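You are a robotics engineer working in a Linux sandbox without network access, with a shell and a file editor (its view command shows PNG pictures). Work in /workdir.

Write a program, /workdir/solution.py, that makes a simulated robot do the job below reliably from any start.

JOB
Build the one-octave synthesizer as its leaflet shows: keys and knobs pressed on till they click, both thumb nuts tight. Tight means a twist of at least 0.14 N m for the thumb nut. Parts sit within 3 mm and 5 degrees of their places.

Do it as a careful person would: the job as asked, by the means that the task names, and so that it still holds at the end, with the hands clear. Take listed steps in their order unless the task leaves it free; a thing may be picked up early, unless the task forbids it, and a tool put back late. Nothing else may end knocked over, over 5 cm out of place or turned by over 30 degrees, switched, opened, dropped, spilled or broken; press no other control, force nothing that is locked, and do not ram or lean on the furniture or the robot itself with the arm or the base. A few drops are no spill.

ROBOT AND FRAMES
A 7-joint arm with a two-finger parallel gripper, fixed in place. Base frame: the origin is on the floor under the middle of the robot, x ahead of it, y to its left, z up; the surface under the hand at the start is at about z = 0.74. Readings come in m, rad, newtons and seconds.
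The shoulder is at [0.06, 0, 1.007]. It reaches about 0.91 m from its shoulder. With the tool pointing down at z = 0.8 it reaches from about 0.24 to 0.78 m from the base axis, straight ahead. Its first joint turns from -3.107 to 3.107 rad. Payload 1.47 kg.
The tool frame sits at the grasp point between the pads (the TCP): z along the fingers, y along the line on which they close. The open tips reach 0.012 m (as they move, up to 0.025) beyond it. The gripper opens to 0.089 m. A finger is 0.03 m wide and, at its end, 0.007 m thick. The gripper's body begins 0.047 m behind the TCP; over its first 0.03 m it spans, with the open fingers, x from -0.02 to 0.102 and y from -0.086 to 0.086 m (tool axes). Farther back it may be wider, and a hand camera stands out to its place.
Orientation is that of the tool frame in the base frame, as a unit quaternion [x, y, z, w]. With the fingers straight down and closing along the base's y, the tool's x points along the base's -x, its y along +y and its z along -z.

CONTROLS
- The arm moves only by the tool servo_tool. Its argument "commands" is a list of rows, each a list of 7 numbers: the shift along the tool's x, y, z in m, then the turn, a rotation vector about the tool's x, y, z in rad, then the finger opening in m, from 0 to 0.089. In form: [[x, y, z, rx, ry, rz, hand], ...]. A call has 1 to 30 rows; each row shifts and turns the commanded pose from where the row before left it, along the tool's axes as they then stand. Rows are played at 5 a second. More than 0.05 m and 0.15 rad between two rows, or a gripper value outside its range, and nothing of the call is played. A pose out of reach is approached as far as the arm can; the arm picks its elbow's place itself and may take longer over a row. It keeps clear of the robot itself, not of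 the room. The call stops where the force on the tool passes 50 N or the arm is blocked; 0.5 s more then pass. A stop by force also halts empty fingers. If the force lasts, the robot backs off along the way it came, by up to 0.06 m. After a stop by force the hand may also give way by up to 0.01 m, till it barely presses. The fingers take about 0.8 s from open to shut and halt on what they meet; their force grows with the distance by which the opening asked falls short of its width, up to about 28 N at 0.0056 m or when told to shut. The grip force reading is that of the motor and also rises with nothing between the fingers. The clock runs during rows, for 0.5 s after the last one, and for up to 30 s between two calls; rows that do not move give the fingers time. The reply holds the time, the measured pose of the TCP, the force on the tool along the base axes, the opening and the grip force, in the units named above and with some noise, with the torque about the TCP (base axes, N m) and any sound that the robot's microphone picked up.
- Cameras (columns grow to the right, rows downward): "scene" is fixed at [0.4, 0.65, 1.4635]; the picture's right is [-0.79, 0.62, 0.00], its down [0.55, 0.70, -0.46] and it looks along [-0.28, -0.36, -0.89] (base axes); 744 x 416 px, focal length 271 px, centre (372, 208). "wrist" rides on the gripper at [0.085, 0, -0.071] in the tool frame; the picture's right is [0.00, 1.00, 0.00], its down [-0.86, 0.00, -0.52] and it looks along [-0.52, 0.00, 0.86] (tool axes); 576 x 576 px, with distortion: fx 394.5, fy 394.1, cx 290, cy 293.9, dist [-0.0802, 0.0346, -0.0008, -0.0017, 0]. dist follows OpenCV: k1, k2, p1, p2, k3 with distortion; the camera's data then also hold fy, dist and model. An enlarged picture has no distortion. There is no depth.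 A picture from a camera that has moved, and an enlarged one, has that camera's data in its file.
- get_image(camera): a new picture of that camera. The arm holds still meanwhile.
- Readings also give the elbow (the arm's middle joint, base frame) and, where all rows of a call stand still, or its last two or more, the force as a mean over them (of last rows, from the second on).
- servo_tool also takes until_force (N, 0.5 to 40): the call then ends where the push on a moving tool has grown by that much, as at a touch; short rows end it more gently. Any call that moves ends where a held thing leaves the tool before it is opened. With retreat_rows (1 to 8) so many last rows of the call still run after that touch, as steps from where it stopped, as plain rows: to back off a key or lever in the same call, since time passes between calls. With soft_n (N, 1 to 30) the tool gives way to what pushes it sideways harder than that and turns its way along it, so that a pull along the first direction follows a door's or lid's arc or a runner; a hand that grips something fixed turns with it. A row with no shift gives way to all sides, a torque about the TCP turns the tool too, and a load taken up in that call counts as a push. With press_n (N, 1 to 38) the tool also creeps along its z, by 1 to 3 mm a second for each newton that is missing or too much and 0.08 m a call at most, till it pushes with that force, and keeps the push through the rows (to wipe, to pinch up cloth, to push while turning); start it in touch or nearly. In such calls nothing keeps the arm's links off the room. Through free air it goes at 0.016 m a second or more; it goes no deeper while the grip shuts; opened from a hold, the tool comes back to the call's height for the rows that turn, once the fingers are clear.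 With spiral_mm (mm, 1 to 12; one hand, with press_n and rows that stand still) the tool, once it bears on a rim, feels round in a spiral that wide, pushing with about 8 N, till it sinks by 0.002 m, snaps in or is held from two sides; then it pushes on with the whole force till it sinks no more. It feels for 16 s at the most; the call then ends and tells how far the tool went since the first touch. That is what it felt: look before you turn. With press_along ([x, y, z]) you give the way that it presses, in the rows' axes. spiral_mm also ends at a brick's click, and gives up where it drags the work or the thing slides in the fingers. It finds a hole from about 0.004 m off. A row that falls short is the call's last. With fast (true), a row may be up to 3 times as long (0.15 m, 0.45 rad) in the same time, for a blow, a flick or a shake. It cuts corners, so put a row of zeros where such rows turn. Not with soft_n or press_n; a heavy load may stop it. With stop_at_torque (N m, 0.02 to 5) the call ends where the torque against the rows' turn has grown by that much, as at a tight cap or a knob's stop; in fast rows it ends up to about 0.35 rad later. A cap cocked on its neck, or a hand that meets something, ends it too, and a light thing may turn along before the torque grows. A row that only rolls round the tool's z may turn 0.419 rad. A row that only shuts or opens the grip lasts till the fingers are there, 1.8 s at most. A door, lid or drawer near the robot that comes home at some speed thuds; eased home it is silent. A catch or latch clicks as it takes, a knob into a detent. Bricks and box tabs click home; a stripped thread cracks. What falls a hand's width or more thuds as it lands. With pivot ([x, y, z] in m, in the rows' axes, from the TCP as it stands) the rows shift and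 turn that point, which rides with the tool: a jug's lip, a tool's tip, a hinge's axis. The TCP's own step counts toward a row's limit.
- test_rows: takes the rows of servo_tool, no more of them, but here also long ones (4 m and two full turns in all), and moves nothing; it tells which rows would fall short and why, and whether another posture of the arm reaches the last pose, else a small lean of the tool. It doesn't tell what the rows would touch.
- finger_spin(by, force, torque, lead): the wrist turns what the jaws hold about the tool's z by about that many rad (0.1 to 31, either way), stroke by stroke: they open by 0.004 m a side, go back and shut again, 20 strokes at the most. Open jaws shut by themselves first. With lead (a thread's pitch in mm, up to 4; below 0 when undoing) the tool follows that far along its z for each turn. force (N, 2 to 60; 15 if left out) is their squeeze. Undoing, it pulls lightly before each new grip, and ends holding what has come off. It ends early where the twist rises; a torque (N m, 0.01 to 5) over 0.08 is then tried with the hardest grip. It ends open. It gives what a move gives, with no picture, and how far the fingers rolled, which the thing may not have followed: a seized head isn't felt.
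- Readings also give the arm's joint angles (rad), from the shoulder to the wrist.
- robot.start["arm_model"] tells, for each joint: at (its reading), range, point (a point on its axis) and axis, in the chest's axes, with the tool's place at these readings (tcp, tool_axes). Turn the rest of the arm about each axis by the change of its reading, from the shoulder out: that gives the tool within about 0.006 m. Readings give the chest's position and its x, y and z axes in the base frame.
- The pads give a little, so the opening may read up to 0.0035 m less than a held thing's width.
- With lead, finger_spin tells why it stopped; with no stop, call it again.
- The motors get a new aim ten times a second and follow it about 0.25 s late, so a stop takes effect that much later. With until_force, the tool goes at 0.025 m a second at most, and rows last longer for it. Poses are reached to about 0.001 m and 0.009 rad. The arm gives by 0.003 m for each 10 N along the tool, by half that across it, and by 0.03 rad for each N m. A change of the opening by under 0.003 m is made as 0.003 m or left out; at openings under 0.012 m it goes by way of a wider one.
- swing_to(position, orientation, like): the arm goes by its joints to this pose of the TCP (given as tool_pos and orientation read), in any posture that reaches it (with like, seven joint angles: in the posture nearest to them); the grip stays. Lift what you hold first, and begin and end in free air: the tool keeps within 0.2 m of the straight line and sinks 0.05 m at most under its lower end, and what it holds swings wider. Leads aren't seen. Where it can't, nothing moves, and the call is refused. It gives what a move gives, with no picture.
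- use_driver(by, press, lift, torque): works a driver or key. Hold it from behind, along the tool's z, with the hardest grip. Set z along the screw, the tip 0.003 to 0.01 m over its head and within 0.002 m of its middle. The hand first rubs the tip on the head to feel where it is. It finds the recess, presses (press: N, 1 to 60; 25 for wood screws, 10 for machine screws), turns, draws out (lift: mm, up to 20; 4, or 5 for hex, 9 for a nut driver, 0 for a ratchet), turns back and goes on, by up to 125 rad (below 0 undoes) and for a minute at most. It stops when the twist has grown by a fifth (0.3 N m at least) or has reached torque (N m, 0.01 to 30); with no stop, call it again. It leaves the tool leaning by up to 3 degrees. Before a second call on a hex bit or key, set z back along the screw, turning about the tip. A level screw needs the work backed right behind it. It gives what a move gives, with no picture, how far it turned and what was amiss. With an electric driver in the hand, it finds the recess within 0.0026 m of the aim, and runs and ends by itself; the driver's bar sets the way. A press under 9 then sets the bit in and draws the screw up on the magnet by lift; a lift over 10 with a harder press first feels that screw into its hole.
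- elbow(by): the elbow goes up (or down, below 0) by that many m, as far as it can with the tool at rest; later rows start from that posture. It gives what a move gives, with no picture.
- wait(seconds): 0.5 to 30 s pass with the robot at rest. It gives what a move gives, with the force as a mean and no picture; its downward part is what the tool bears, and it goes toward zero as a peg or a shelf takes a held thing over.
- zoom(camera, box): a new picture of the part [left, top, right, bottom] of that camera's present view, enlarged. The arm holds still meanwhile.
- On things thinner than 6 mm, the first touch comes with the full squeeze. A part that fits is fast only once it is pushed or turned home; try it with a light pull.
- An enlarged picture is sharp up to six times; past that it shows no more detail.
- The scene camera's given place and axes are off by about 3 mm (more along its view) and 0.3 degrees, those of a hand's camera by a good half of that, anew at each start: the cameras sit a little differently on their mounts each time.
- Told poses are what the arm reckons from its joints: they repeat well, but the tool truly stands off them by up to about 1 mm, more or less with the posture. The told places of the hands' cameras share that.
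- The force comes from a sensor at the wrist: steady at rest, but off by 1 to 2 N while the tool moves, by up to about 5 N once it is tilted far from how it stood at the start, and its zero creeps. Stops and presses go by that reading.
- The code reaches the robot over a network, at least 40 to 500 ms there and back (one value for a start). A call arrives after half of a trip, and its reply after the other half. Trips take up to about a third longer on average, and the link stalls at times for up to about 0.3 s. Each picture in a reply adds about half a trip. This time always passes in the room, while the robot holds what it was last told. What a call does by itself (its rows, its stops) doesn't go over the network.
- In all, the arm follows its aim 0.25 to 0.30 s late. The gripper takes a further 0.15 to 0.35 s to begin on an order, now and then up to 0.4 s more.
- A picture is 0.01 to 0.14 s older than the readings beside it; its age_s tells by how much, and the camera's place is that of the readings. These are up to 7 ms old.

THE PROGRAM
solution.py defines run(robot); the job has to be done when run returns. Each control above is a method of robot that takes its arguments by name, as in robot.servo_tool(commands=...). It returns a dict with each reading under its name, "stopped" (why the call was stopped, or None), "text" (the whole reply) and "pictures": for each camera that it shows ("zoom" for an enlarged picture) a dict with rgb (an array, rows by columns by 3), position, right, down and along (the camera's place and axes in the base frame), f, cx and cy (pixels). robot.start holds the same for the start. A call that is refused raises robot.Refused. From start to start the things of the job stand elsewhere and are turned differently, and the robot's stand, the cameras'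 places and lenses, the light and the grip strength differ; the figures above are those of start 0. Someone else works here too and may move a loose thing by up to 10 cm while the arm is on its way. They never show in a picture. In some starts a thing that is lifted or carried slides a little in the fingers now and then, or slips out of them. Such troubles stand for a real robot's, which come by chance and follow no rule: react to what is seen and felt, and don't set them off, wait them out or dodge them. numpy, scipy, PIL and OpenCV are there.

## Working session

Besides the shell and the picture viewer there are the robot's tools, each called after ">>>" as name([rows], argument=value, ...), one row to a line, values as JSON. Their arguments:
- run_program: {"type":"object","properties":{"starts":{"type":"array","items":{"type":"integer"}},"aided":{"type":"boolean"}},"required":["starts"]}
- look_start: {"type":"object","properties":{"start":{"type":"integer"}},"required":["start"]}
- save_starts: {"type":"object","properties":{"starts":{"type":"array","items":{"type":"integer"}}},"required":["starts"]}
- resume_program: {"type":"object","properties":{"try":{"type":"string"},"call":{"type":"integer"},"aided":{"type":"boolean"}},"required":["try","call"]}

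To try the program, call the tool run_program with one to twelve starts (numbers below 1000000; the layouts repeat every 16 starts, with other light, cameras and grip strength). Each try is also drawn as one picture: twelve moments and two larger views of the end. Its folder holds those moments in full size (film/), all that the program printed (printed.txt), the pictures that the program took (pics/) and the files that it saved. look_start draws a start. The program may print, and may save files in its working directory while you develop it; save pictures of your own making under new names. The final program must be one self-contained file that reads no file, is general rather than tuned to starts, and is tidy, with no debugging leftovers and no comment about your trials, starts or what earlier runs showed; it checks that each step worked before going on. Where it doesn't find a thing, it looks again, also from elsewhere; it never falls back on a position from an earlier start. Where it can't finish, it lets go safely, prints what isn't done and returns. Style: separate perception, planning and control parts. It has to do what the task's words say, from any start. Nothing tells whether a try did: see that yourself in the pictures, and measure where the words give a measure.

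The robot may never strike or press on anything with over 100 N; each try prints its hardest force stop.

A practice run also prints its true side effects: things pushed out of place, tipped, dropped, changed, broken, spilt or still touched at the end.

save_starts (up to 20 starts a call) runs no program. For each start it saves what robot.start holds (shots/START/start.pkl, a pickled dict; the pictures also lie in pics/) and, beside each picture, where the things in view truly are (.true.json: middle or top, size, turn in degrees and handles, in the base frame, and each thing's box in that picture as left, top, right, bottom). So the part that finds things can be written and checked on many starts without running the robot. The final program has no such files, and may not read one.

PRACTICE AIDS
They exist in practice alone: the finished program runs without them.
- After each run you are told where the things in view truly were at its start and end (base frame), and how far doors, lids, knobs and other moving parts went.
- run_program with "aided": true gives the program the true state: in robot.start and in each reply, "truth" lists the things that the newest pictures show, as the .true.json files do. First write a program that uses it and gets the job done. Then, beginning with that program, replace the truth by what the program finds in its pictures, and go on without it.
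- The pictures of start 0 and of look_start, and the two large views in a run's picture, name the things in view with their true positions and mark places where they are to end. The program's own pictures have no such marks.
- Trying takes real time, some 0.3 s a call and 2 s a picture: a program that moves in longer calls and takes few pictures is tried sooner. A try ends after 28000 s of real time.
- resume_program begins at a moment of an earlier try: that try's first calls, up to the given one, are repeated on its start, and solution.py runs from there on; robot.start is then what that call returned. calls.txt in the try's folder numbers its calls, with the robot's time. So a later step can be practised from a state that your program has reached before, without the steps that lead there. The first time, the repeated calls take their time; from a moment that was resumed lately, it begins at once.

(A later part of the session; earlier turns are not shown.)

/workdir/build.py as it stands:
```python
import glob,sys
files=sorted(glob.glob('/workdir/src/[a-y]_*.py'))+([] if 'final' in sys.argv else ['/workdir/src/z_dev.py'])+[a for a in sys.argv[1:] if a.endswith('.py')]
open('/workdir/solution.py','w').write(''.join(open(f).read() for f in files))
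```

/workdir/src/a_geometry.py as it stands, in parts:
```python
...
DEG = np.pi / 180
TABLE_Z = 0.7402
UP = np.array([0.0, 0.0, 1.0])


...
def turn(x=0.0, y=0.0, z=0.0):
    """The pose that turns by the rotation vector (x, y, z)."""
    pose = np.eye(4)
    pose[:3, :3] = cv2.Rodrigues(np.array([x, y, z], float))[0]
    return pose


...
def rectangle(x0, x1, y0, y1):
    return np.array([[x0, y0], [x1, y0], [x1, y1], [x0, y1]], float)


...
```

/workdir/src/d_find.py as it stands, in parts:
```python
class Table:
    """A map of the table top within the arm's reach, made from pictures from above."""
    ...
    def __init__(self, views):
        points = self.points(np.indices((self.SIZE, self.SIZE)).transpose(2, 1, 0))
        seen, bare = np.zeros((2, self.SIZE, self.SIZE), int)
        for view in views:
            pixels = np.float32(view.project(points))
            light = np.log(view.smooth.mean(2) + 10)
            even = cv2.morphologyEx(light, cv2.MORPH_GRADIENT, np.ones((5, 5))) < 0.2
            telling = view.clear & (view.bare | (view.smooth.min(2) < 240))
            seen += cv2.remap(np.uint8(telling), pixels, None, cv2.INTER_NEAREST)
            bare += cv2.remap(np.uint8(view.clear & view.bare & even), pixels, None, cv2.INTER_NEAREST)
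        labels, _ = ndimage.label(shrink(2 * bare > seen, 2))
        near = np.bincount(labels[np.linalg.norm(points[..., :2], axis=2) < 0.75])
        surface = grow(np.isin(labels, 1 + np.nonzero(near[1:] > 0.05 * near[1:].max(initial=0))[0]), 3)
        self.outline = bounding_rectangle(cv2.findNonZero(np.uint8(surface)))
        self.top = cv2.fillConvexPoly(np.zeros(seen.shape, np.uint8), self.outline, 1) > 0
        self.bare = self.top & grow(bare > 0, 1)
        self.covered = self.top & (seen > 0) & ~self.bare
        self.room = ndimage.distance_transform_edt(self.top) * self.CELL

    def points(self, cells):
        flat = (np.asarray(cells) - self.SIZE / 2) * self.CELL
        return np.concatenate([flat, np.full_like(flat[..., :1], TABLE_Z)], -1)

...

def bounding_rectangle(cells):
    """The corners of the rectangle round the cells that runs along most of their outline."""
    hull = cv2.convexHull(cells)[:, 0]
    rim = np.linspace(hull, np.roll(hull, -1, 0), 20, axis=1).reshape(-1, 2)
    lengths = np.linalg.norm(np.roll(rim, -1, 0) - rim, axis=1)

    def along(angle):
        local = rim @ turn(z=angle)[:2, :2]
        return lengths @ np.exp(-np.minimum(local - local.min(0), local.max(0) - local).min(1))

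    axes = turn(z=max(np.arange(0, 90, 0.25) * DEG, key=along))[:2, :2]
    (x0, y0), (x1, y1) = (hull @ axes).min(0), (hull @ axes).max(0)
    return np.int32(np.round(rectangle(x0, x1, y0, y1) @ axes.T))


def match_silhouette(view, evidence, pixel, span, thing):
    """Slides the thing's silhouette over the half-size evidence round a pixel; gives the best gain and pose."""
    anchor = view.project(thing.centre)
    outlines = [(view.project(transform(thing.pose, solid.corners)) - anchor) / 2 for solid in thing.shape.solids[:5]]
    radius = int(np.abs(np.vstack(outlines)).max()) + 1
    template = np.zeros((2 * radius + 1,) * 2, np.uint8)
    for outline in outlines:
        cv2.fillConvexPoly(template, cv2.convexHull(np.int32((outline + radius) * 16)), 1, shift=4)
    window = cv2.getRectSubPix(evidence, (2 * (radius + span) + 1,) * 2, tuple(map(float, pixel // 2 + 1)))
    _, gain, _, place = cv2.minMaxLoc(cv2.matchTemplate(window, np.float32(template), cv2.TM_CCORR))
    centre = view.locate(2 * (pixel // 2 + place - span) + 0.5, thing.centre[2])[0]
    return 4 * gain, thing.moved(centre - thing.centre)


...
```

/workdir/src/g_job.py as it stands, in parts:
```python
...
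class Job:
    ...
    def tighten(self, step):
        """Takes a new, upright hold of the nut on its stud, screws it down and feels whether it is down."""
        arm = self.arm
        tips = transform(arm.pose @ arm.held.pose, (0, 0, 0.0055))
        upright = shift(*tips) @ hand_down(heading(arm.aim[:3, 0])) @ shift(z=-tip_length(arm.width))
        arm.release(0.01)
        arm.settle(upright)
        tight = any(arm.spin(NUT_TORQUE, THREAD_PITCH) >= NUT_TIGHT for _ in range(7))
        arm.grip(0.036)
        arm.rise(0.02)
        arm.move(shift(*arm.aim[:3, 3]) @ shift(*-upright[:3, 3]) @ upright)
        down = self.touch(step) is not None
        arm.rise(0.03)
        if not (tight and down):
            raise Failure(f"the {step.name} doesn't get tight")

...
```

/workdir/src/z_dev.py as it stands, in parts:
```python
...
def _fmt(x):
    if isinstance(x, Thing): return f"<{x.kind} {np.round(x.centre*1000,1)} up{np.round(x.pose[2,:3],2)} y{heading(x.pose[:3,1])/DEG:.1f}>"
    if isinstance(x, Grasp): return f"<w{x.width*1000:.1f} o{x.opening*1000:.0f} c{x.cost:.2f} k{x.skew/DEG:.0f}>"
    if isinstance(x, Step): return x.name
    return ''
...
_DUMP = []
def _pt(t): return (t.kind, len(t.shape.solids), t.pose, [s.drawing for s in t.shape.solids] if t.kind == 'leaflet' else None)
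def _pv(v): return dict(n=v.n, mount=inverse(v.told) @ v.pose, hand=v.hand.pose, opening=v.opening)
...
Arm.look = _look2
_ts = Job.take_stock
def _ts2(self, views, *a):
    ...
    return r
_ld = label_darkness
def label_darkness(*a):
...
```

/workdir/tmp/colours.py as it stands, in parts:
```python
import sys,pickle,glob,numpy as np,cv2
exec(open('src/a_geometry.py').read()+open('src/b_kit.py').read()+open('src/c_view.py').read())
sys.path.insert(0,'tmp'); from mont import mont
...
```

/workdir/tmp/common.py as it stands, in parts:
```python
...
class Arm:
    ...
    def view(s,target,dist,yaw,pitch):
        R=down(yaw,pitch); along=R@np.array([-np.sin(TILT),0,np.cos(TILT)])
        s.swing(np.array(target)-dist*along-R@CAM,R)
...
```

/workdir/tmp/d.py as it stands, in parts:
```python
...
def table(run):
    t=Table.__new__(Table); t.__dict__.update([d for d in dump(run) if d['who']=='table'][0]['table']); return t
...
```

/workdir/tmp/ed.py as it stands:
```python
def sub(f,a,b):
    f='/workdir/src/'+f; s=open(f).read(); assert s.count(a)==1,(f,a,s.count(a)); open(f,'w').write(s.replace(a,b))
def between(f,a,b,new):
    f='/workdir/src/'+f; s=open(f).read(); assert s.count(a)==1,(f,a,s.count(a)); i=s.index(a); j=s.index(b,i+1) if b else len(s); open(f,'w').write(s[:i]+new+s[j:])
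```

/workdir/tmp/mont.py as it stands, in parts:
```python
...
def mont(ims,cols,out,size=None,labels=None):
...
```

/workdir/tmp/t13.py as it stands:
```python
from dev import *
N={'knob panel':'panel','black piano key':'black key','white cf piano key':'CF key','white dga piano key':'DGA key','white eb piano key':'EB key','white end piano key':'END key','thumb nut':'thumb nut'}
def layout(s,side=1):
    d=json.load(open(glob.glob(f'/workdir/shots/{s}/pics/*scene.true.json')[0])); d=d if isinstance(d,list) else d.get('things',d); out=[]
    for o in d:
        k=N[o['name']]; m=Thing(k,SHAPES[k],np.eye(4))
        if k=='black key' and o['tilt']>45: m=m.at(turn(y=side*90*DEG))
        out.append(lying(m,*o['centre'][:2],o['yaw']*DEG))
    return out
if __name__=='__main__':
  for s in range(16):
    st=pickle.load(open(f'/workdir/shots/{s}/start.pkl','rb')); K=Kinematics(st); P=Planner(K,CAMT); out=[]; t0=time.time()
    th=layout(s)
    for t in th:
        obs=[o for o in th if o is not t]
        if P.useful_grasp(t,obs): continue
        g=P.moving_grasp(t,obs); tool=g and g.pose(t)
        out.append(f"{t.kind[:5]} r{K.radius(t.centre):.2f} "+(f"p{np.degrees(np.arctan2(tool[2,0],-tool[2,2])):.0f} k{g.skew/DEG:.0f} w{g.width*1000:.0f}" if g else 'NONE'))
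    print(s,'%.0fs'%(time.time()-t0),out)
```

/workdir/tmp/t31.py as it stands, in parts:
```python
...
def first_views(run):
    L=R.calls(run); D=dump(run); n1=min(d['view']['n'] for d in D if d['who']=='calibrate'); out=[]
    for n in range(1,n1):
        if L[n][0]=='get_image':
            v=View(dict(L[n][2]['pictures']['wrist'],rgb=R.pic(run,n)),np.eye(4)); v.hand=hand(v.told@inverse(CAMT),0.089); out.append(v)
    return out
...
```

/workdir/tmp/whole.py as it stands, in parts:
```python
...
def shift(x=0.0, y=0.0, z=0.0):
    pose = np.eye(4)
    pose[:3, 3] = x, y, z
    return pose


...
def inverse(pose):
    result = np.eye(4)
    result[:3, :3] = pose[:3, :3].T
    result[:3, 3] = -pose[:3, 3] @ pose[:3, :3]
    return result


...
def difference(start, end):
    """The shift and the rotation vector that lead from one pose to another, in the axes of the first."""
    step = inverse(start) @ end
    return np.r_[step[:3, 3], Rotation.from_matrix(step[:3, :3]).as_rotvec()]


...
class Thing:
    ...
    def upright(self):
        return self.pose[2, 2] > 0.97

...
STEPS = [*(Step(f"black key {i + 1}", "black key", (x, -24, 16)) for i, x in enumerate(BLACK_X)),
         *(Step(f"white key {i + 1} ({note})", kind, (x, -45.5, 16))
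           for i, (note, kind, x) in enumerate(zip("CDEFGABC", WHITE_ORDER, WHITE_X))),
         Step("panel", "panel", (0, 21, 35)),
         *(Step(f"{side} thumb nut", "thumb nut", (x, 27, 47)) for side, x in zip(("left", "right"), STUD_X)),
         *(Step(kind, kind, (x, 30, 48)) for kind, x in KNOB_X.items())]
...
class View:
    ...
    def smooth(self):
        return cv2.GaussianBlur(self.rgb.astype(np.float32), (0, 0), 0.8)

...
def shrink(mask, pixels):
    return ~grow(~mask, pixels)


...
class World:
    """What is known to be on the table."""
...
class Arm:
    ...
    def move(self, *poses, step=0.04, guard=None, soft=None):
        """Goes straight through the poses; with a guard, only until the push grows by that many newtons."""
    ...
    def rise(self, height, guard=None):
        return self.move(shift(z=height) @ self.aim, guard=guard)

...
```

View /workdir/tmp/m.png

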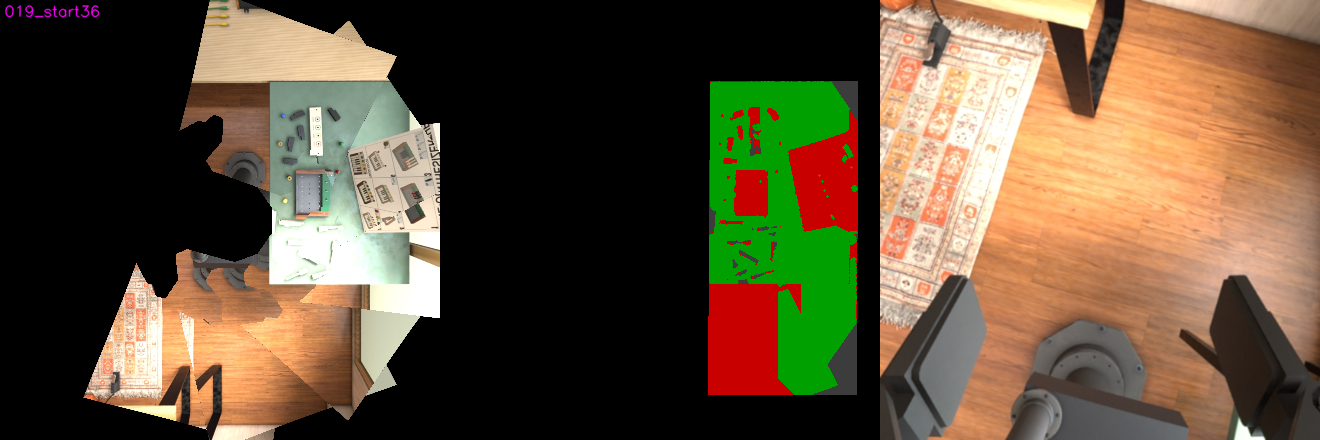

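```bash
cd /workdir && cat > tmp/e1.py <<'E'
from ed import *
sub('d_find.py','''        seen, bare = np.zeros((2, self.SIZE, self.SIZE), int)
''','''        seen, bare = np.zeros((2, self.SIZE, self.SIZE), int)
        lit = np.zeros(seen.shape, bool)  # seen without glare
''')
sub('d_find.py','''        labels, _ = ndimage.label(shrink(2 * bare > seen, 2))
''','''            lit |= cv2.remap(np.uint8(view.clear & (view.smooth.min(2) < 240)), pixels, None, cv2.INTER_NEAREST) > 0
        labels, _ = ndimage.label(shrink(lit & (2 * bare > seen), 2))
''')
E
cd tmp && python3 e1.py && cd .. && cat > tmp/t33.py <<'E'
from t31 import *
for run in sorted(os.listdir('runs')):
    if run[:3] in('018','019'):
        tb=Table(first_views(run)); o=tb.points(tb.outline); L=np.linalg.norm(o-np.roll(o,1,0),axis=1)[:2]
        print(run,np.sort(L))
E
python3 tmp/t33.py
```

```text
018_start32 [0.693 1.015]
018_start33 [0.693 1.018]
018_start34 [0.689 1.011]
018_start40 [0.695 1.01 ]
019_start35 [0.689 1.011]
019_start36 [0.735 1.565]
019_start37 [0.697 1.015]
019_start38 [0.69  1.015]
019_start39 [0.693 1.022]
019_start41 [0.693 1.015]
019_start42 [0.693 1.015]
019_start43 [0.707 1.015]
019_start44 [0.695 1.01 ]
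019_start45 [0.697 1.018]
019_start46 [0.695 1.015]
019_start47 [0.7   1.011]
```

```bash
cd /workdir && cat > tmp/t32.py <<'E'
from t31 import *
vs=first_views(sys.argv[1]); ims=[]
for v in vs:
    im=v.rgb.copy(); im[v.bare]=(im[v.bare]*0.5+np.array([0,0,127])).astype(np.uint8); ims+=[cv2.resize(v.rgb,(240,240)),cv2.resize(im,(240,240))]
mont(ims[::2]+ims[1::2],len(vs),'tmp/m.png',None,None)
E
python3 tmp/t32.py 019_start36
```

```text
(no output)
```

View /workdir/tmp/m.png

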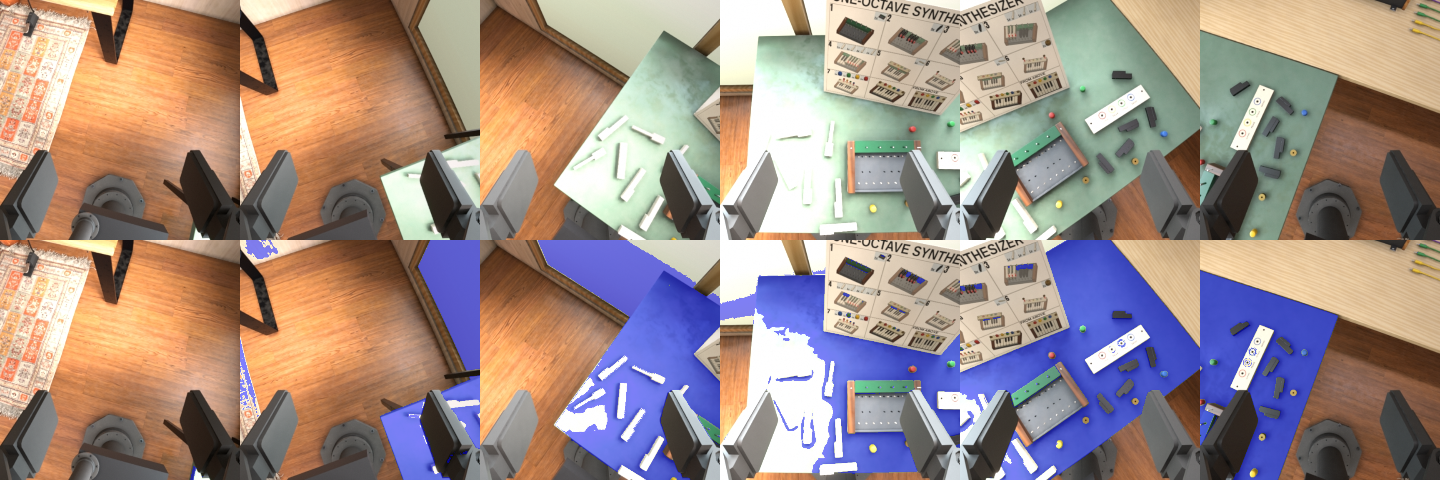

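```bash
cd /workdir && cat > tmp/e1.py <<'E'
from ed import *
sub('d_find.py','''        lit = np.zeros(seen.shape, bool)  # seen without glare
''','')
between('d_find.py','''            lit |= cv2.remap(''','''        self.top = cv2.fill''','''        self.outline = self._outline(np.float32((2 * bare > seen) - 0.2 * (2 * bare < seen)))
''')
sub('d_find.py','''    def points(self, cells):''','''    def _outline(self, evidence):
        """The corners of the rectangle of the table's size that takes in most of what looks like table."""
        length, width = (np.array(TABLE_SIZE) + 0.01) / self.CELL / 2
        radius, found = int(np.hypot(length, width)) + 1, []
        for angle in np.arange(0, 180) * DEG:
            corners = np.int32(np.round(rectangle(-length, length, -width, width) @ turn(z=angle)[:2, :2]))
            inside = cv2.fillConvexPoly(np.zeros((2 * radius + 1,) * 2, np.float32), corners + radius, 1)
            _, score, _, cell = cv2.minMaxLoc(cv2.filter2D(evidence, -1, inside, borderType=cv2.BORDER_CONSTANT))
            found.append((score, np.int32(corners + cell)))
        return max(found, key=lambda item: item[0])[1]

    def points(self, cells):''')
between('d_find.py','def bounding_rectangle','def match_silhouette','')
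sub('a_geometry.py','TABLE_Z = 0.7402\n','TABLE_Z = 0.7402\nTABLE_SIZE = 1.0, 0.68\n')
E
cd tmp && python3 e1.py && cd .. && cat > tmp/t33.py <<'E'
from t31 import *
for run in sorted(os.listdir('runs')):
    if run[:3] in('018','019'):
        vs=first_views(run); t0=time.time(); tb=Table(vs); dt=time.time()-t0; o=tb.points(tb.outline)[:,:2]; p=table(run); p=p.points(p.outline)[:,:2]
        print(run,np.linalg.norm(o[:,None]-p[None],axis=2).min(1)*1000,round(dt,1))
E
python3 tmp/t33.py
```

```text
018_start32 [5.    7.071 0.    5.   ] 3.2
018_start33 [5. 5. 5. 5.] 3.6
018_start34 [5. 5. 0. 0.] 3.9
018_start40 [7.071 7.071 5.    5.   ] 4.2
019_start35 [5. 5. 0. 5.] 4.3
019_start36 [225.  10.  10. 225.] 4.0
019_start37 [5.    7.071 5.    7.071] 3.5
019_start38 [5. 0. 0. 5.] 3.9
019_start39 [11.18   7.071  0.     7.071] 3.9
019_start41 [5.    7.071 0.    5.   ] 4.1
019_start42 [5.    0.    7.071 7.071] 3.9
019_start43 [ 7.071 11.18  11.18   7.071] 3.7
019_start44 [5.    5.    7.071 7.071] 4.0
019_start45 [11.18   5.     7.071 10.   ] 4.3
019_start46 [7.071 5.    0.    5.   ] 3.5
019_start47 [ 7.071  7.071  7.071 11.18 ] 3.3
```

```bash
cd /workdir && cat > tmp/e1.py <<'E'
from ed import *
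sub('g_job.py','''        arm.rise(0.02)
        arm.move(shift(*arm.aim[:3, 3]) @ shift(*-upright[:3, 3]) @ upright)
''','''        arm.move(shift(z=0.02) @ upright)
''')
between('z_dev.py','_ts = Job.take_stock','_ld = label_darkness','''_up = World.update
def _up2(w, views, needed):
    before = [_pt(t) for t in w.loose]; lost = w.lost; case = _pt(w.case); t0 = _time.process_time()
    _up(w, views, needed)
    if not any(d['who'] == 'table' for d in _DUMP): _DUMP.append(dict(who='table', n=0, table={k: v for k, v in w.table.__dict__.items()}))
    _DUMP.append(dict(n=_REC.n, who='stock', views=[_pv(v) for v in views], before=before, loose=[_pt(t) for t in w.loose], fixtures=[_pt(t) for t in w.fixtures], needed=needed, lost=lost, case=case, portrait=w.portrait and _pv(w.portrait)))
    got = Counter(t.kind for t in w.loose)
    print('    stock', len(views), 'views; missing', dict(needed - got), 'extra', dict(got - needed), 'lost', lost, '->', w.lost, 'odd', [_fmt(t) for t in w.loose if not (t.grounded and (t.upright or t.kind == 'black key'))], 'cpu %.0f' % (_time.process_time() - t0))
World.update = _up2
_fit = fit
def fit(view, thing, frame, reach, others=()):
    r = _fit(view, thing, frame, reach, others)
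    f = _sys._getframe(1)
    while f.f_code.co_name in ('fit_on_table', '<genexpr>', '<listcomp>', 'tried'): f = f.f_back
    who = f.f_code.co_name
    if who not in ('things', 'strays', 'identify') and not (who == 'see_held' and not np.any(reach)): _note_fit(who, view, thing, r, frame, reach, others)
    return r
def _note_fit(who, view, thing, r, frame, reach, others):
    d = difference(frame, r.thing.pose @ inverse(thing.pose) @ frame)
    print(f"    fit #{_REC.n} {who} {r.thing.kind} s{r.support:.2f} mm{np.round(d[:3]*1000,1)} deg{np.round(d[3:]/DEG,1)}")
    _DUMP.append(dict(n=_REC.n, who=who, view=_pv(view), thing=_pt(thing), out=_pt(r.thing), support=r.support, frame=frame, reach=reach, others=[_pt(o) for o in others]))
_id = identify
def identify(view, thing, others):
    r = _id(view, thing, others); _note_fit('inspect', view, thing, r, shift(*thing.centre), None, others); return r
_us = Job.underside
def _us2(self):
    r = _us(self); p = inverse(self.world.case.pose) @ self.arm.pose @ self.arm.held.pose; s = STEPS[self.done]
    print(f"    at #{_REC.n} off{np.round(p[:2,3]*1000-s.place[:2],1)} z{r.min():.1f}..{r.max():.1f}"); return r
Job.underside = _us2
''')
E
cd tmp && python3 e1.py && cd .. && python3 build.py && python3 -c "import solution" && python3 tmp/t13.py
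```

```text
0 0s ['black r0.72 p15 k0 w72']
1 0s []
2 0s ['black r0.78 p15 k0 w28', 'black r0.84 p40 k0 w72']
3 0s ['black r0.65 p-0 k0 w28', 'DGA k r0.75 p0 k0 w23']
4 0s ['black r0.73 p15 k0 w72', 'CF ke r0.20 p30 k0 w16', 'END k r0.42 p0 k0 w23']
5 0s ['black r0.70 p-0 k0 w72', 'black r0.64 p0 k0 w72', 'black r0.75 p15 k0 w72']
6 0s ['black r0.69 p0 k0 w72', 'CF ke r0.50 p0 k0 w16']
7 0s ['black r0.83 p30 k0 w28', 'EB ke r0.71 p0 k0 w16', 'DGA k r0.79 p15 k0 w23', 'DGA k r0.71 p0 k0 w10']
8 1s ['black r0.25 p0 k0 w72', 'DGA k r0.76 p15 k0 w10', 'CF ke r0.83 p40 k15 w25', 'DGA k r0.83 p40 k0 w10', 'EB ke r0.78 p30 k0 w16']
9 0s ['black r0.79 p15 k0 w28', 'black r0.70 p-0 k0 w28']
10 0s []
11 0s ['black r0.77 p15 k0 w28', 'EB ke r0.61 p0 k0 w16']
12 0s ['black r0.26 p0 k0 w72', 'black r0.70 p-0 k0 w28']
13 0s ['panel r0.73 p15 k0 w56', 'black r0.68 p0 k0 w72']
14 0s ['black r0.34 p0 k0 w72', 'black r0.66 p0 k0 w28']
15 0s ['black r0.61 p0 k0 w72', 'DGA k r0.74 p0 k0 w10']
```

>>> run_program(starts=[35,36,37,39,41,43,46], aided=true)

```text
start 35: the program ran to its end; ended at 1788 s after 908 calls; force stops 0; side effects: none; picture: runs/021_start35/film.png
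truly, at the start (base frame, m): knob panel middle [0.58, 0.166, 0.746], turned -49.0 degrees; black piano key middle [0.262, 0.3, 0.746], turned 31.0 degrees; black piano key middle [0.569, 0.037, 0.746], turned 114.0 degrees; black piano key middle [0.809, 0.278, 0.746], turned -123.0 degrees; black piano key middle [0.703, 0.194, 0.746], turned -131.0 degrees; black piano key middle [0.708, 0.027, 0.746], turned -43.0 degrees; white cf piano key middle [0.336, 0.591, 0.749], turned -46.0 degrees; white dga piano key middle [0.135, 0.569, 0.749], turned -109.0 degrees; white eb piano key middle [0.221, 0.705, 0.749], turned -45.0 degrees; white cf piano key middle [0.055, 0.494, 0.749], turned -132.0 degrees; white dga piano key middle [0.292, 0.713, 0.749], turned -39.0 degrees; white dga piano key middle [0.373, 0.542, 0.749], turned -48.0 degrees; white eb piano key middle [0.301, 0.638, 0.749], turned -39.0 degrees; white end piano key middle [0.166, 0.427, 0.749], turned 153.0 degrees; thumb nut middle [0.407, 0.177, 0.747], turned -36.0 degrees; thumb nut middle [0.338, 0.223, 0.747], turned 161.0 degrees
truly, at the end (base frame, m): knob panel middle [0.461, 0.403, 0.781], turned -45.0 degrees; black piano key middle [0.379, 0.421, 0.77], turned -45.0 degrees; black piano key middle [0.429, 0.371, 0.77], turned -45.0 degrees; black piano key middle [0.446, 0.355, 0.77], turned -44.0 degrees; black piano key middle [0.396, 0.405, 0.77], turned -45.0 degrees; black piano key middle [0.462, 0.338, 0.77], turned -45.0 degrees; white cf piano key middle [0.355, 0.414, 0.765], turned -45.0 degrees; white dga piano key middle [0.422, 0.348, 0.765], turned -45.0 degrees; white eb piano key middle [0.455, 0.315, 0.765], turned -45.0 degrees; white cf piano key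 middle [0.405, 0.364, 0.765], turned -45.0 degrees; white dga piano key middle [0.439, 0.331, 0.765], turned -45.0 degrees; white dga piano key middle [0.372, 0.398, 0.765], turned -45.0 degrees; white eb piano key middle [0.389, 0.381, 0.765], turned -45.0 degrees; white end piano key middle [0.472, 0.298, 0.765], turned -45.0 degrees; thumb nut middle [0.54, 0.332, 0.794], turned -53.0 degrees; thumb nut middle [0.389, 0.483, 0.794], turned 145.0 degrees
The synthesizer is built. | cpu 67.643201011

start 36: the program ran to its end; ended at 1857 s after 1132 calls; force stops 0; side effects: none; picture: runs/021_start36/film.png
truly, at the start (base frame, m): knob panel middle [0.471, -0.444, 0.746], turned -92.0 degrees; black piano key middle [0.38, -0.525, 0.746], turned -108.0 degrees; black piano key middle [0.346, -0.383, 0.746], turned -162.0 degrees; black piano key middle [0.348, -0.297, 0.746], turned 102.0 degrees; black piano key middle [0.399, -0.438, 0.746], turned 176.0 degrees; black piano key middle [0.562, -0.531, 0.746], turned -30.0 degrees; white cf piano key middle [0.264, 0.007, 0.749], turned -176.0 degrees; white dga piano key middle [0.384, 0.269, 0.749], turned 66.0 degrees; white eb piano key middle [0.36, 0.009, 0.749], turned -87.0 degrees; white cf piano key middle [0.401, 0.104, 0.749], turned -92.0 degrees; white dga piano key middle [0.564, 0.157, 0.749], turned 10.0 degrees; white dga piano key middle [0.55, 0.033, 0.749], turned -98.0 degrees; white eb piano key middle [0.516, 0.266, 0.749], turned -105.0 degrees; white end piano key middle [0.443, 0.18, 0.749], turned 119.0 degrees; thumb nut middle [0.34, -0.217, 0.747], turned 142.0 degrees; thumb nut middle [0.296, -0.384, 0.747], turned 132.0 degrees
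truly, at the end (base frame, m): knob panel middle [0.51, -0.14, 0.781], turned -90.0 degrees; black piano key middle [0.466, -0.163, 0.77], turned -90.0 degrees; black piano key middle [0.465, -0.093, 0.77], turned -89.0 degrees; black piano key middle [0.465, -0.069, 0.77], turned -90.0 degrees; black piano key middle [0.466, -0.14, 0.77], turned -90.0 degrees; black piano key middle [0.466, -0.187, 0.77], turned -90.0 degrees; white cf piano key middle [0.444, -0.058, 0.765], turned -90.0 degrees; white dga piano key middle [0.444, -0.175, 0.765], turned -90.0 degrees; white eb piano key middle [0.444, -0.105, 0.765], turned -90.0 degrees; white cf piano key middle [0.444, -0.128, 0.765], turned -90.0 degrees; white dga piano key middle [0.444, -0.152, 0.765], turned -90.0 degrees; white dga piano key middle [0.444, -0.081, 0.765], turned -90.0 degrees; white eb piano key middle [0.444, -0.199, 0.765], turned -90.0 degrees; white end piano key middle [0.444, -0.222, 0.765], turned -90.0 degrees; thumb nut middle [0.516, -0.033, 0.794], turned 138.0 degrees; thumb nut middle [0.517, -0.246, 0.794], turned 158.0 degrees
white key 1 (C): something is in the way on the table | white key 1 (C): something is in the way on the table | white key 5 (G): the DGA key isn't where it was seen | white key 8 (C): the white key 8 (C) doesn't go on | The synthesizer is built. | cpu 130.835731482

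start 37: the program ran to its end; ended at 1974 s after 1014 calls; force stops 0; side effects: none; picture: runs/021_start37/film.png
truly, at the start (base frame, m): knob panel middle [0.639, 0.132, 0.746], turned -48.0 degrees; black piano key middle [0.746, 0.147, 0.746], turned 3.0 degrees; black piano key middle [0.629, 0.013, 0.746], turned -71.0 degrees; black piano key middle [0.698, -0.044, 0.746], turned -34.0 degrees; black piano key middle [0.669, 0.31, 0.746], turned 168.0 degrees; black piano key middle [0.768, 0.262, 0.746], turned -19.0 degrees; white cf piano key middle [0.208, 0.663, 0.749], turned -47.0 degrees; white dga piano key middle [0.183, 0.445, 0.749], turned -41.0 degrees; white eb piano key middle [0.325, 0.279, 0.749], turned 43.0 degrees; white cf piano key middle [0.092, 0.519, 0.749], turned -81.0 degrees; white dga piano key middle [0.358, 0.642, 0.749], turned 28.0 degrees; white dga piano key middle [0.399, 0.503, 0.749], turned -44.0 degrees; white eb piano key middle [0.32, 0.531, 0.749], turned -63.0 degrees; white end piano key middle [0.282, 0.377, 0.749], turned -46.0 degrees; thumb nut middle [0.573, 0.389, 0.747], turned 14.0 degrees; thumb nut middle [0.27, 0.43, 0.747], turned 82.0 degrees
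truly, at the end (base frame, m): knob panel middle [0.496, 0.368, 0.781], turned -45.0 degrees; black piano key middle [0.481, 0.32, 0.77], turned -45.0 degrees; black piano key middle [0.414, 0.386, 0.77], turned -45.0 degrees; black piano key middle [0.497, 0.303, 0.77], turned -45.0 degrees; black piano key middle [0.431, 0.37, 0.77], turned -45.0 degrees; black piano key middle [0.464, 0.337, 0.77], turned -45.0 degrees; white cf piano key middle [0.441, 0.33, 0.765], turned -45.0 degrees; white dga piano key middle [0.457, 0.313, 0.765], turned -45.0 degrees; white eb piano key middle [0.424, 0.346, 0.765], turned -45.0 degrees; white cf piano key middle [0.391, 0.379, 0.765], turned -45.0 degrees; white dga piano key middle [0.474, 0.296, 0.765], turned -45.0 degrees; white dga piano key middle [0.407, 0.363, 0.765], turned -45.0 degrees; white eb piano key middle [0.49, 0.28, 0.765], turned -45.0 degrees; white end piano key middle [0.507, 0.263, 0.765], turned -45.0 degrees; thumb nut middle [0.425, 0.448, 0.794], turned -4.0 degrees; thumb nut middle [0.575, 0.297, 0.794], turned 33.0 degrees
white key 8 (C): the fingers met something beside the END key | The synthesizer is built. | cpu 70.509785961

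start 39: the program ran to its end; ended at 1695 s after 1013 calls; force stops 0; side effects: none; picture: runs/021_start39/film.png
truly, at the start (base frame, m): knob panel middle [0.708, 0.168, 0.746], turned -52.0 degrees; black piano key middle [0.663, 0.057, 0.746], turned -144.0 degrees; black piano key middle [0.755, -0.036, 0.746], turned 139.0 degrees; black piano key middle [0.585, 0.173, 0.746], turned 58.0 degrees; black piano key middle [0.612, -0.011, 0.746], turned -117.0 degrees; black piano key middle [0.884, 0.124, 0.746], turned 71.0 degrees; white cf piano key middle [0.125, 0.565, 0.749], turned 125.0 degrees; white dga piano key middle [0.145, 0.447, 0.749], turned -144.0 degrees; white eb piano key middle [0.235, 0.692, 0.749], turned 117.0 degrees; white cf piano key middle [0.208, 0.539, 0.749], turned -48.0 degrees; white dga piano key middle [0.374, 0.727, 0.749], turned -32.0 degrees; white dga piano key middle [0.503, 0.556, 0.749], turned -143.0 degrees; white eb piano key middle [0.346, 0.562, 0.749], turned -86.0 degrees; white end piano key middle [0.248, 0.483, 0.749], turned -24.0 degrees; thumb nut middle [0.377, 0.302, 0.747], turned 177.0 degrees; thumb nut middle [0.606, 0.463, 0.747], turned -178.0 degrees
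truly, at the end (base frame, m): knob panel middle [0.531, 0.403, 0.781], turned -45.0 degrees; black piano key middle [0.466, 0.405, 0.77], turned -45.0 degrees; black piano key middle [0.516, 0.355, 0.77], turned -45.0 degrees; black piano key middle [0.449, 0.421, 0.77], turned -45.0 degrees; black piano key middle [0.499, 0.371, 0.77], turned -45.0 degrees; black piano key middle [0.533, 0.338, 0.77], turned -45.0 degrees; white cf piano key middle [0.476, 0.364, 0.765], turned -44.0 degrees; white dga piano key middle [0.442, 0.397, 0.765], turned -45.0 degrees; white eb piano key middle [0.526, 0.315, 0.765], turned -45.0 degrees; white cf piano key middle [0.426, 0.414, 0.765], turned -45.0 degrees; white dga piano key middle [0.509, 0.331, 0.765], turned -45.0 degrees; white dga piano key middle [0.492, 0.348, 0.765], turned -45.0 degrees; white eb piano key middle [0.459, 0.381, 0.765], turned -45.0 degrees; white end piano key middle [0.542, 0.298, 0.765], turned -45.0 degrees; thumb nut middle [0.46, 0.482, 0.794], turned 158.0 degrees; thumb nut middle [0.611, 0.332, 0.794], turned 164.0 degrees
black key 2: the black key isn't where it was seen | black key 3: there is no free way | black key 3: there is no free way | black key 5: the black key slipped out of the fingers | The synthesizer is built. | cpu 77.466259741

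start 41: the program ran to its end; ended at 1697 s after 952 calls; force stops 0; side effects: none; picture: runs/021_start41/film.png
truly, at the start (base frame, m): knob panel middle [0.638, 0.093, 0.746], turned -44.0 degrees; black piano key middle [0.422, 0.079, 0.746], turned -129.0 degrees; black piano key middle [0.532, -0.013, 0.746], turned -88.0 degrees; black piano key middle [0.808, 0.266, 0.746], turned 93.0 degrees; black piano key middle [0.736, 0.197, 0.746], turned -55.0 degrees; black piano key middle [0.613, -0.075, 0.746], turned 59.0 degrees; white cf piano key middle [0.284, 0.474, 0.749], turned -43.0 degrees; white dga piano key middle [0.284, 0.182, 0.749], turned -130.0 degrees; white eb piano key middle [0.199, 0.305, 0.749], turned 75.0 degrees; white cf piano key middle [0.146, 0.443, 0.749], turned -39.0 degrees; white dga piano key middle [0.24, 0.615, 0.749], turned 112.0 degrees; white dga piano key middle [0.338, 0.44, 0.749], turned 127.0 degrees; white eb piano key middle [0.278, 0.542, 0.749], turned -46.0 degrees; white end piano key middle [0.095, 0.518, 0.749], turned -5.0 degrees; thumb nut middle [0.322, 0.241, 0.747], turned -95.0 degrees; thumb nut middle [0.408, 0.032, 0.747], turned -28.0 degrees
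truly, at the end (base frame, m): knob panel middle [0.461, 0.332, 0.781], turned -45.0 degrees; black piano key middle [0.379, 0.351, 0.77], turned -45.0 degrees; black piano key middle [0.396, 0.335, 0.77], turned -45.0 degrees; black piano key middle [0.462, 0.268, 0.77], turned -45.0 degrees; black piano key middle [0.446, 0.285, 0.77], turned -45.0 degrees; black piano key middle [0.429, 0.301, 0.77], turned -45.0 degrees; white cf piano key middle [0.356, 0.344, 0.765], turned -45.0 degrees; white dga piano key middle [0.422, 0.278, 0.765], turned -45.0 degrees; white eb piano key middle [0.389, 0.311, 0.765], turned -45.0 degrees; white cf piano key middle [0.405, 0.294, 0.765], turned -45.0 degrees; white dga piano key middle [0.438, 0.261, 0.765], turned -45.0 degrees; white dga piano key middle [0.372, 0.327, 0.765], turned -45.0 degrees; white eb piano key middle [0.455, 0.244, 0.765], turned -45.0 degrees; white end piano key middle [0.472, 0.228, 0.765], turned -45.0 degrees; thumb nut middle [0.39, 0.412, 0.794], turned -115.0 degrees; thumb nut middle [0.54, 0.262, 0.794], turned -16.0 degrees
black key 2: the black key isn't where it was seen | The synthesizer is built. | cpu 76.45275536599999

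start 43: the program ran to its end; ended at 1964 s after 1082 calls; force stops 0; side effects: none; picture: runs/021_start43/film.png
truly, at the start (base frame, m): knob panel middle [0.634, 0.075, 0.746], turned 131.0 degrees; black piano key middle [0.407, 0.104, 0.746], turned 159.0 degrees; black piano key middle [0.508, 0.111, 0.746], turned -126.0 degrees; black piano key middle [0.605, 0.21, 0.746], turned 75.0 degrees; black piano key middle [0.821, 0.125, 0.746], turned 105.0 degrees; black piano key middle [0.692, 0.13, 0.746], turned -142.0 degrees; white cf piano key middle [0.307, 0.483, 0.749], turned -41.0 degrees; white dga piano key middle [0.19, 0.439, 0.749], turned -47.0 degrees; white eb piano key middle [0.289, 0.221, 0.749], turned -163.0 degrees; white cf piano key middle [0.111, 0.476, 0.749], turned 105.0 degrees; white dga piano key middle [0.219, 0.643, 0.749], turned 90.0 degrees; white dga piano key middle [0.351, 0.452, 0.749], turned -37.0 degrees; white eb piano key middle [0.287, 0.564, 0.749], turned 164.0 degrees; white end piano key middle [0.193, 0.381, 0.749], turned -45.0 degrees; thumb nut middle [0.105, 0.359, 0.747], turned 75.0 degrees; thumb nut middle [0.279, 0.393, 0.747], turned 120.0 degrees
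truly, at the end (base frame, m): knob panel middle [0.461, 0.333, 0.781], turned -45.0 degrees; black piano key middle [0.379, 0.351, 0.77], turned -45.0 degrees; black piano key middle [0.395, 0.334, 0.77], turned -44.0 degrees; black piano key middle [0.429, 0.301, 0.77], turned -45.0 degrees; black piano key middle [0.462, 0.268, 0.77], turned -45.0 degrees; black piano key middle [0.445, 0.285, 0.77], turned -45.0 degrees; white cf piano key middle [0.355, 0.344, 0.765], turned -45.0 degrees; white dga piano key middle [0.422, 0.278, 0.765], turned -45.0 degrees; white eb piano key middle [0.388, 0.311, 0.765], turned -45.0 degrees; white cf piano key middle [0.405, 0.294, 0.765], turned -45.0 degrees; white dga piano key middle [0.438, 0.261, 0.765], turned -45.0 degrees; white dga piano key middle [0.372, 0.327, 0.765], turned -45.0 degrees; white eb piano key middle [0.455, 0.244, 0.765], turned -45.0 degrees; white end piano key middle [0.472, 0.228, 0.765], turned -45.0 degrees; thumb nut middle [0.54, 0.262, 0.794], turned -2.0 degrees; thumb nut middle [0.389, 0.412, 0.794], turned 75.0 degrees
black key 5: there is no free way | panel: the panel slipped out of the fingers | red knob: there is no free way | red knob: there is no free way | The synthesizer is built. | cpu 98.118579105

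start 46: the program ran to its end; ended at 1727 s after 1045 calls; force stops 0; side effects: none; picture: runs/021_start46/film.png
truly, at the start (base frame, m): knob panel middle [0.46, -0.365, 0.746], turned -90.0 degrees; black piano key middle [0.302, -0.245, 0.746], turned 152.0 degrees; black piano key middle [0.376, -0.377, 0.746], turned -127.0 degrees; black piano key middle [0.301, -0.434, 0.746], turned 6.0 degrees; black piano key middle [0.59, -0.396, 0.746], turned -104.0 degrees; black piano key middle [0.452, -0.525, 0.746], turned -52.0 degrees; white cf piano key middle [0.523, 0.104, 0.749], turned 13.0 degrees; white dga piano key middle [0.429, 0.126, 0.749], turned -29.0 degrees; white eb piano key middle [0.32, -0.081, 0.749], turned 24.0 degrees; white cf piano key middle [0.335, 0.247, 0.749], turned -90.0 degrees; white dga piano key middle [0.435, 0.314, 0.749], turned -111.0 degrees; white dga piano key middle [0.6, 0.031, 0.749], turned 3.0 degrees; white eb piano key middle [0.502, 0.222, 0.749], turned -103.0 degrees; white end piano key middle [0.314, 0.159, 0.749], turned 151.0 degrees; thumb nut middle [0.532, -0.281, 0.747], turned -65.0 degrees; thumb nut middle [0.604, -0.093, 0.747], turned -131.0 degrees
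truly, at the end (base frame, m): knob panel middle [0.509, -0.089, 0.781], turned -90.0 degrees; black piano key middle [0.465, -0.113, 0.77], turned -90.0 degrees; black piano key middle [0.465, -0.019, 0.77], turned -91.0 degrees; black piano key middle [0.465, -0.09, 0.77], turned -90.0 degrees; black piano key middle [0.465, -0.043, 0.77], turned -91.0 degrees; black piano key middle [0.465, -0.137, 0.77], turned -90.0 degrees; white cf piano key middle [0.444, -0.007, 0.765], turned -90.0 degrees; white dga piano key middle [0.443, -0.101, 0.765], turned -90.0 degrees; white eb piano key middle [0.443, -0.054, 0.765], turned -90.0 degrees; white cf piano key middle [0.443, -0.078, 0.765], turned -90.0 degrees; white dga piano key middle [0.443, -0.125, 0.765], turned -90.0 degrees; white dga piano key middle [0.444, -0.031, 0.765], turned -90.0 degrees; white eb piano key middle [0.443, -0.148, 0.765], turned -90.0 degrees; white end piano key middle [0.443, -0.172, 0.765], turned -90.0 degrees; thumb nut middle [0.516, 0.017, 0.794], turned -68.0 degrees; thumb nut middle [0.515, -0.196, 0.794], turned -167.0 degrees
black key 3: the black key slipped out of the fingers | black key 5: the black key slipped out of the fingers | left thumb nut: the thumb nut slipped out of the fingers | The synthesizer is built. | cpu 91.28180315300001
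```

```bash
cd /workdir; cp -r src bak/src_021; ls runs/021_start36 runs/021_start36/film; for s in 36 37 39 41 43 46; do echo == $s; grep -n -v '^ ' runs/021_start$s/out.txt; grep -n 'stock ' runs/021_start$s/out.txt | grep -v take_stock; done
```

```text
runs/021_start36:
calls.txt
dump.pkl
film
film.png
log.pkl
out.txt
pics
printed.txt
solution.py

runs/021_start36/film:
00_0s.png
01_70s.png
02_104s.png
03_204s.png
04_283s.png
05_432s.png
06_604s.png
07_874s.png
08_1021s.png
09_1257s.png
10_1563s.png
11_1857s.png
== 36
122:white key 1 (C): the fingers didn't get the CF key
132:white key 1 (C): something is in the way on the table
136:white key 1 (C): something is in the way on the table
140:white key 1 (C): something is in the way on the table
144:white key 1 (C): something is in the way on the table
215:white key 5 (G): the DGA key isn't where it was seen
323:white key 8 (C): the white key 8 (C) doesn't go on
447:The synthesizer is built.
448:cpu 130.835731482
27:    stock 11 views; missing {} extra {} lost None -> None odd [] cpu 34
126:    stock 2 views; missing {'DGA key': 1} extra {} lost CF key -> None odd [] cpu 8
149:    stock 1 views; missing {} extra {} lost None -> None odd [] cpu 3
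219:    stock 2 views; missing {} extra {} lost DGA key -> None odd [] cpu 7
== 37
234:white key 8 (C): the fingers met something beside the END key
376:The synthesizer is built.
377:cpu 70.509785961
24:    stock 8 views; missing {} extra {} lost None -> None odd [] cpu 20
238:    stock 2 views; missing {} extra {} lost END key -> None odd [] cpu 2
== 39
41:black key 2: the black key isn't where it was seen
68:black key 3: there is no free way
71:black key 3: there is no free way
108:black key 5: the black key slipped out of the fingers
369:The synthesizer is built.
370:cpu 77.466259741
21:    stock 6 views; missing {} extra {} lost None -> None odd [] cpu 15
45:    stock 2 views; missing {} extra {} lost black key -> None odd [] cpu 3
112:    stock 2 views; missing {} extra {} lost black key -> None odd [] cpu 3
== 41
45:black key 2: the black key isn't where it was seen
347:The synthesizer is built.
348:cpu 76.45275536599999
24:    stock 10 views; missing {} extra {} lost None -> None odd [] cpu 26
49:    stock 2 views; missing {} extra {} lost black key -> None odd [] cpu 4
== 43
65:black key 3: there is no free way
70:black key 3: the black key slipped out of the fingers
80:black key 3: the black key slipped out of the fingers
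110:black key 4: there is no free way
135:black key 5: the black key isn't where it was seen
145:black key 5: there is no free way
290:panel: the panel slipped out of the fingers
340:red knob: there is no free way
343:red knob: there is no free way
410:The synthesizer is built.
411:cpu 98.118579105
24:    stock 10 views; missing {} extra {} lost None -> None odd [] cpu 27
74:    stock 2 views; missing {} extra {} lost black key -> None odd [] cpu 4
84:    stock 2 views; missing {} extra {} lost black key -> None odd [] cpu 4
139:    stock 2 views; missing {} extra {} lost black key -> None odd [] cpu 3
294:    stock 2 views; missing {} extra {} lost panel -> None odd [] cpu 2
== 46
75:black key 3: the black key slipped out of the fingers
119:black key 5: the black key slipped out of the fingers
280:left thumb nut: the thumb nut slipped out of the fingers
387:The synthesizer is built.
388:cpu 91.28180315300001
27:    stock 10 views; missing {} extra {} lost None -> None odd [] cpu 24
79:    stock 2 views; missing {} extra {} lost black key -> None odd [] cpu 5
123:    stock 2 views; missing {} extra {} lost black key -> None odd [] cpu 4
284:    stock 2 views; missing {} extra {} lost thumb nut -> None odd ['<thumb nut [595.1 -94.6 750.7] up[-1.  0.  0.] y-19.0>'] cpu 1
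```

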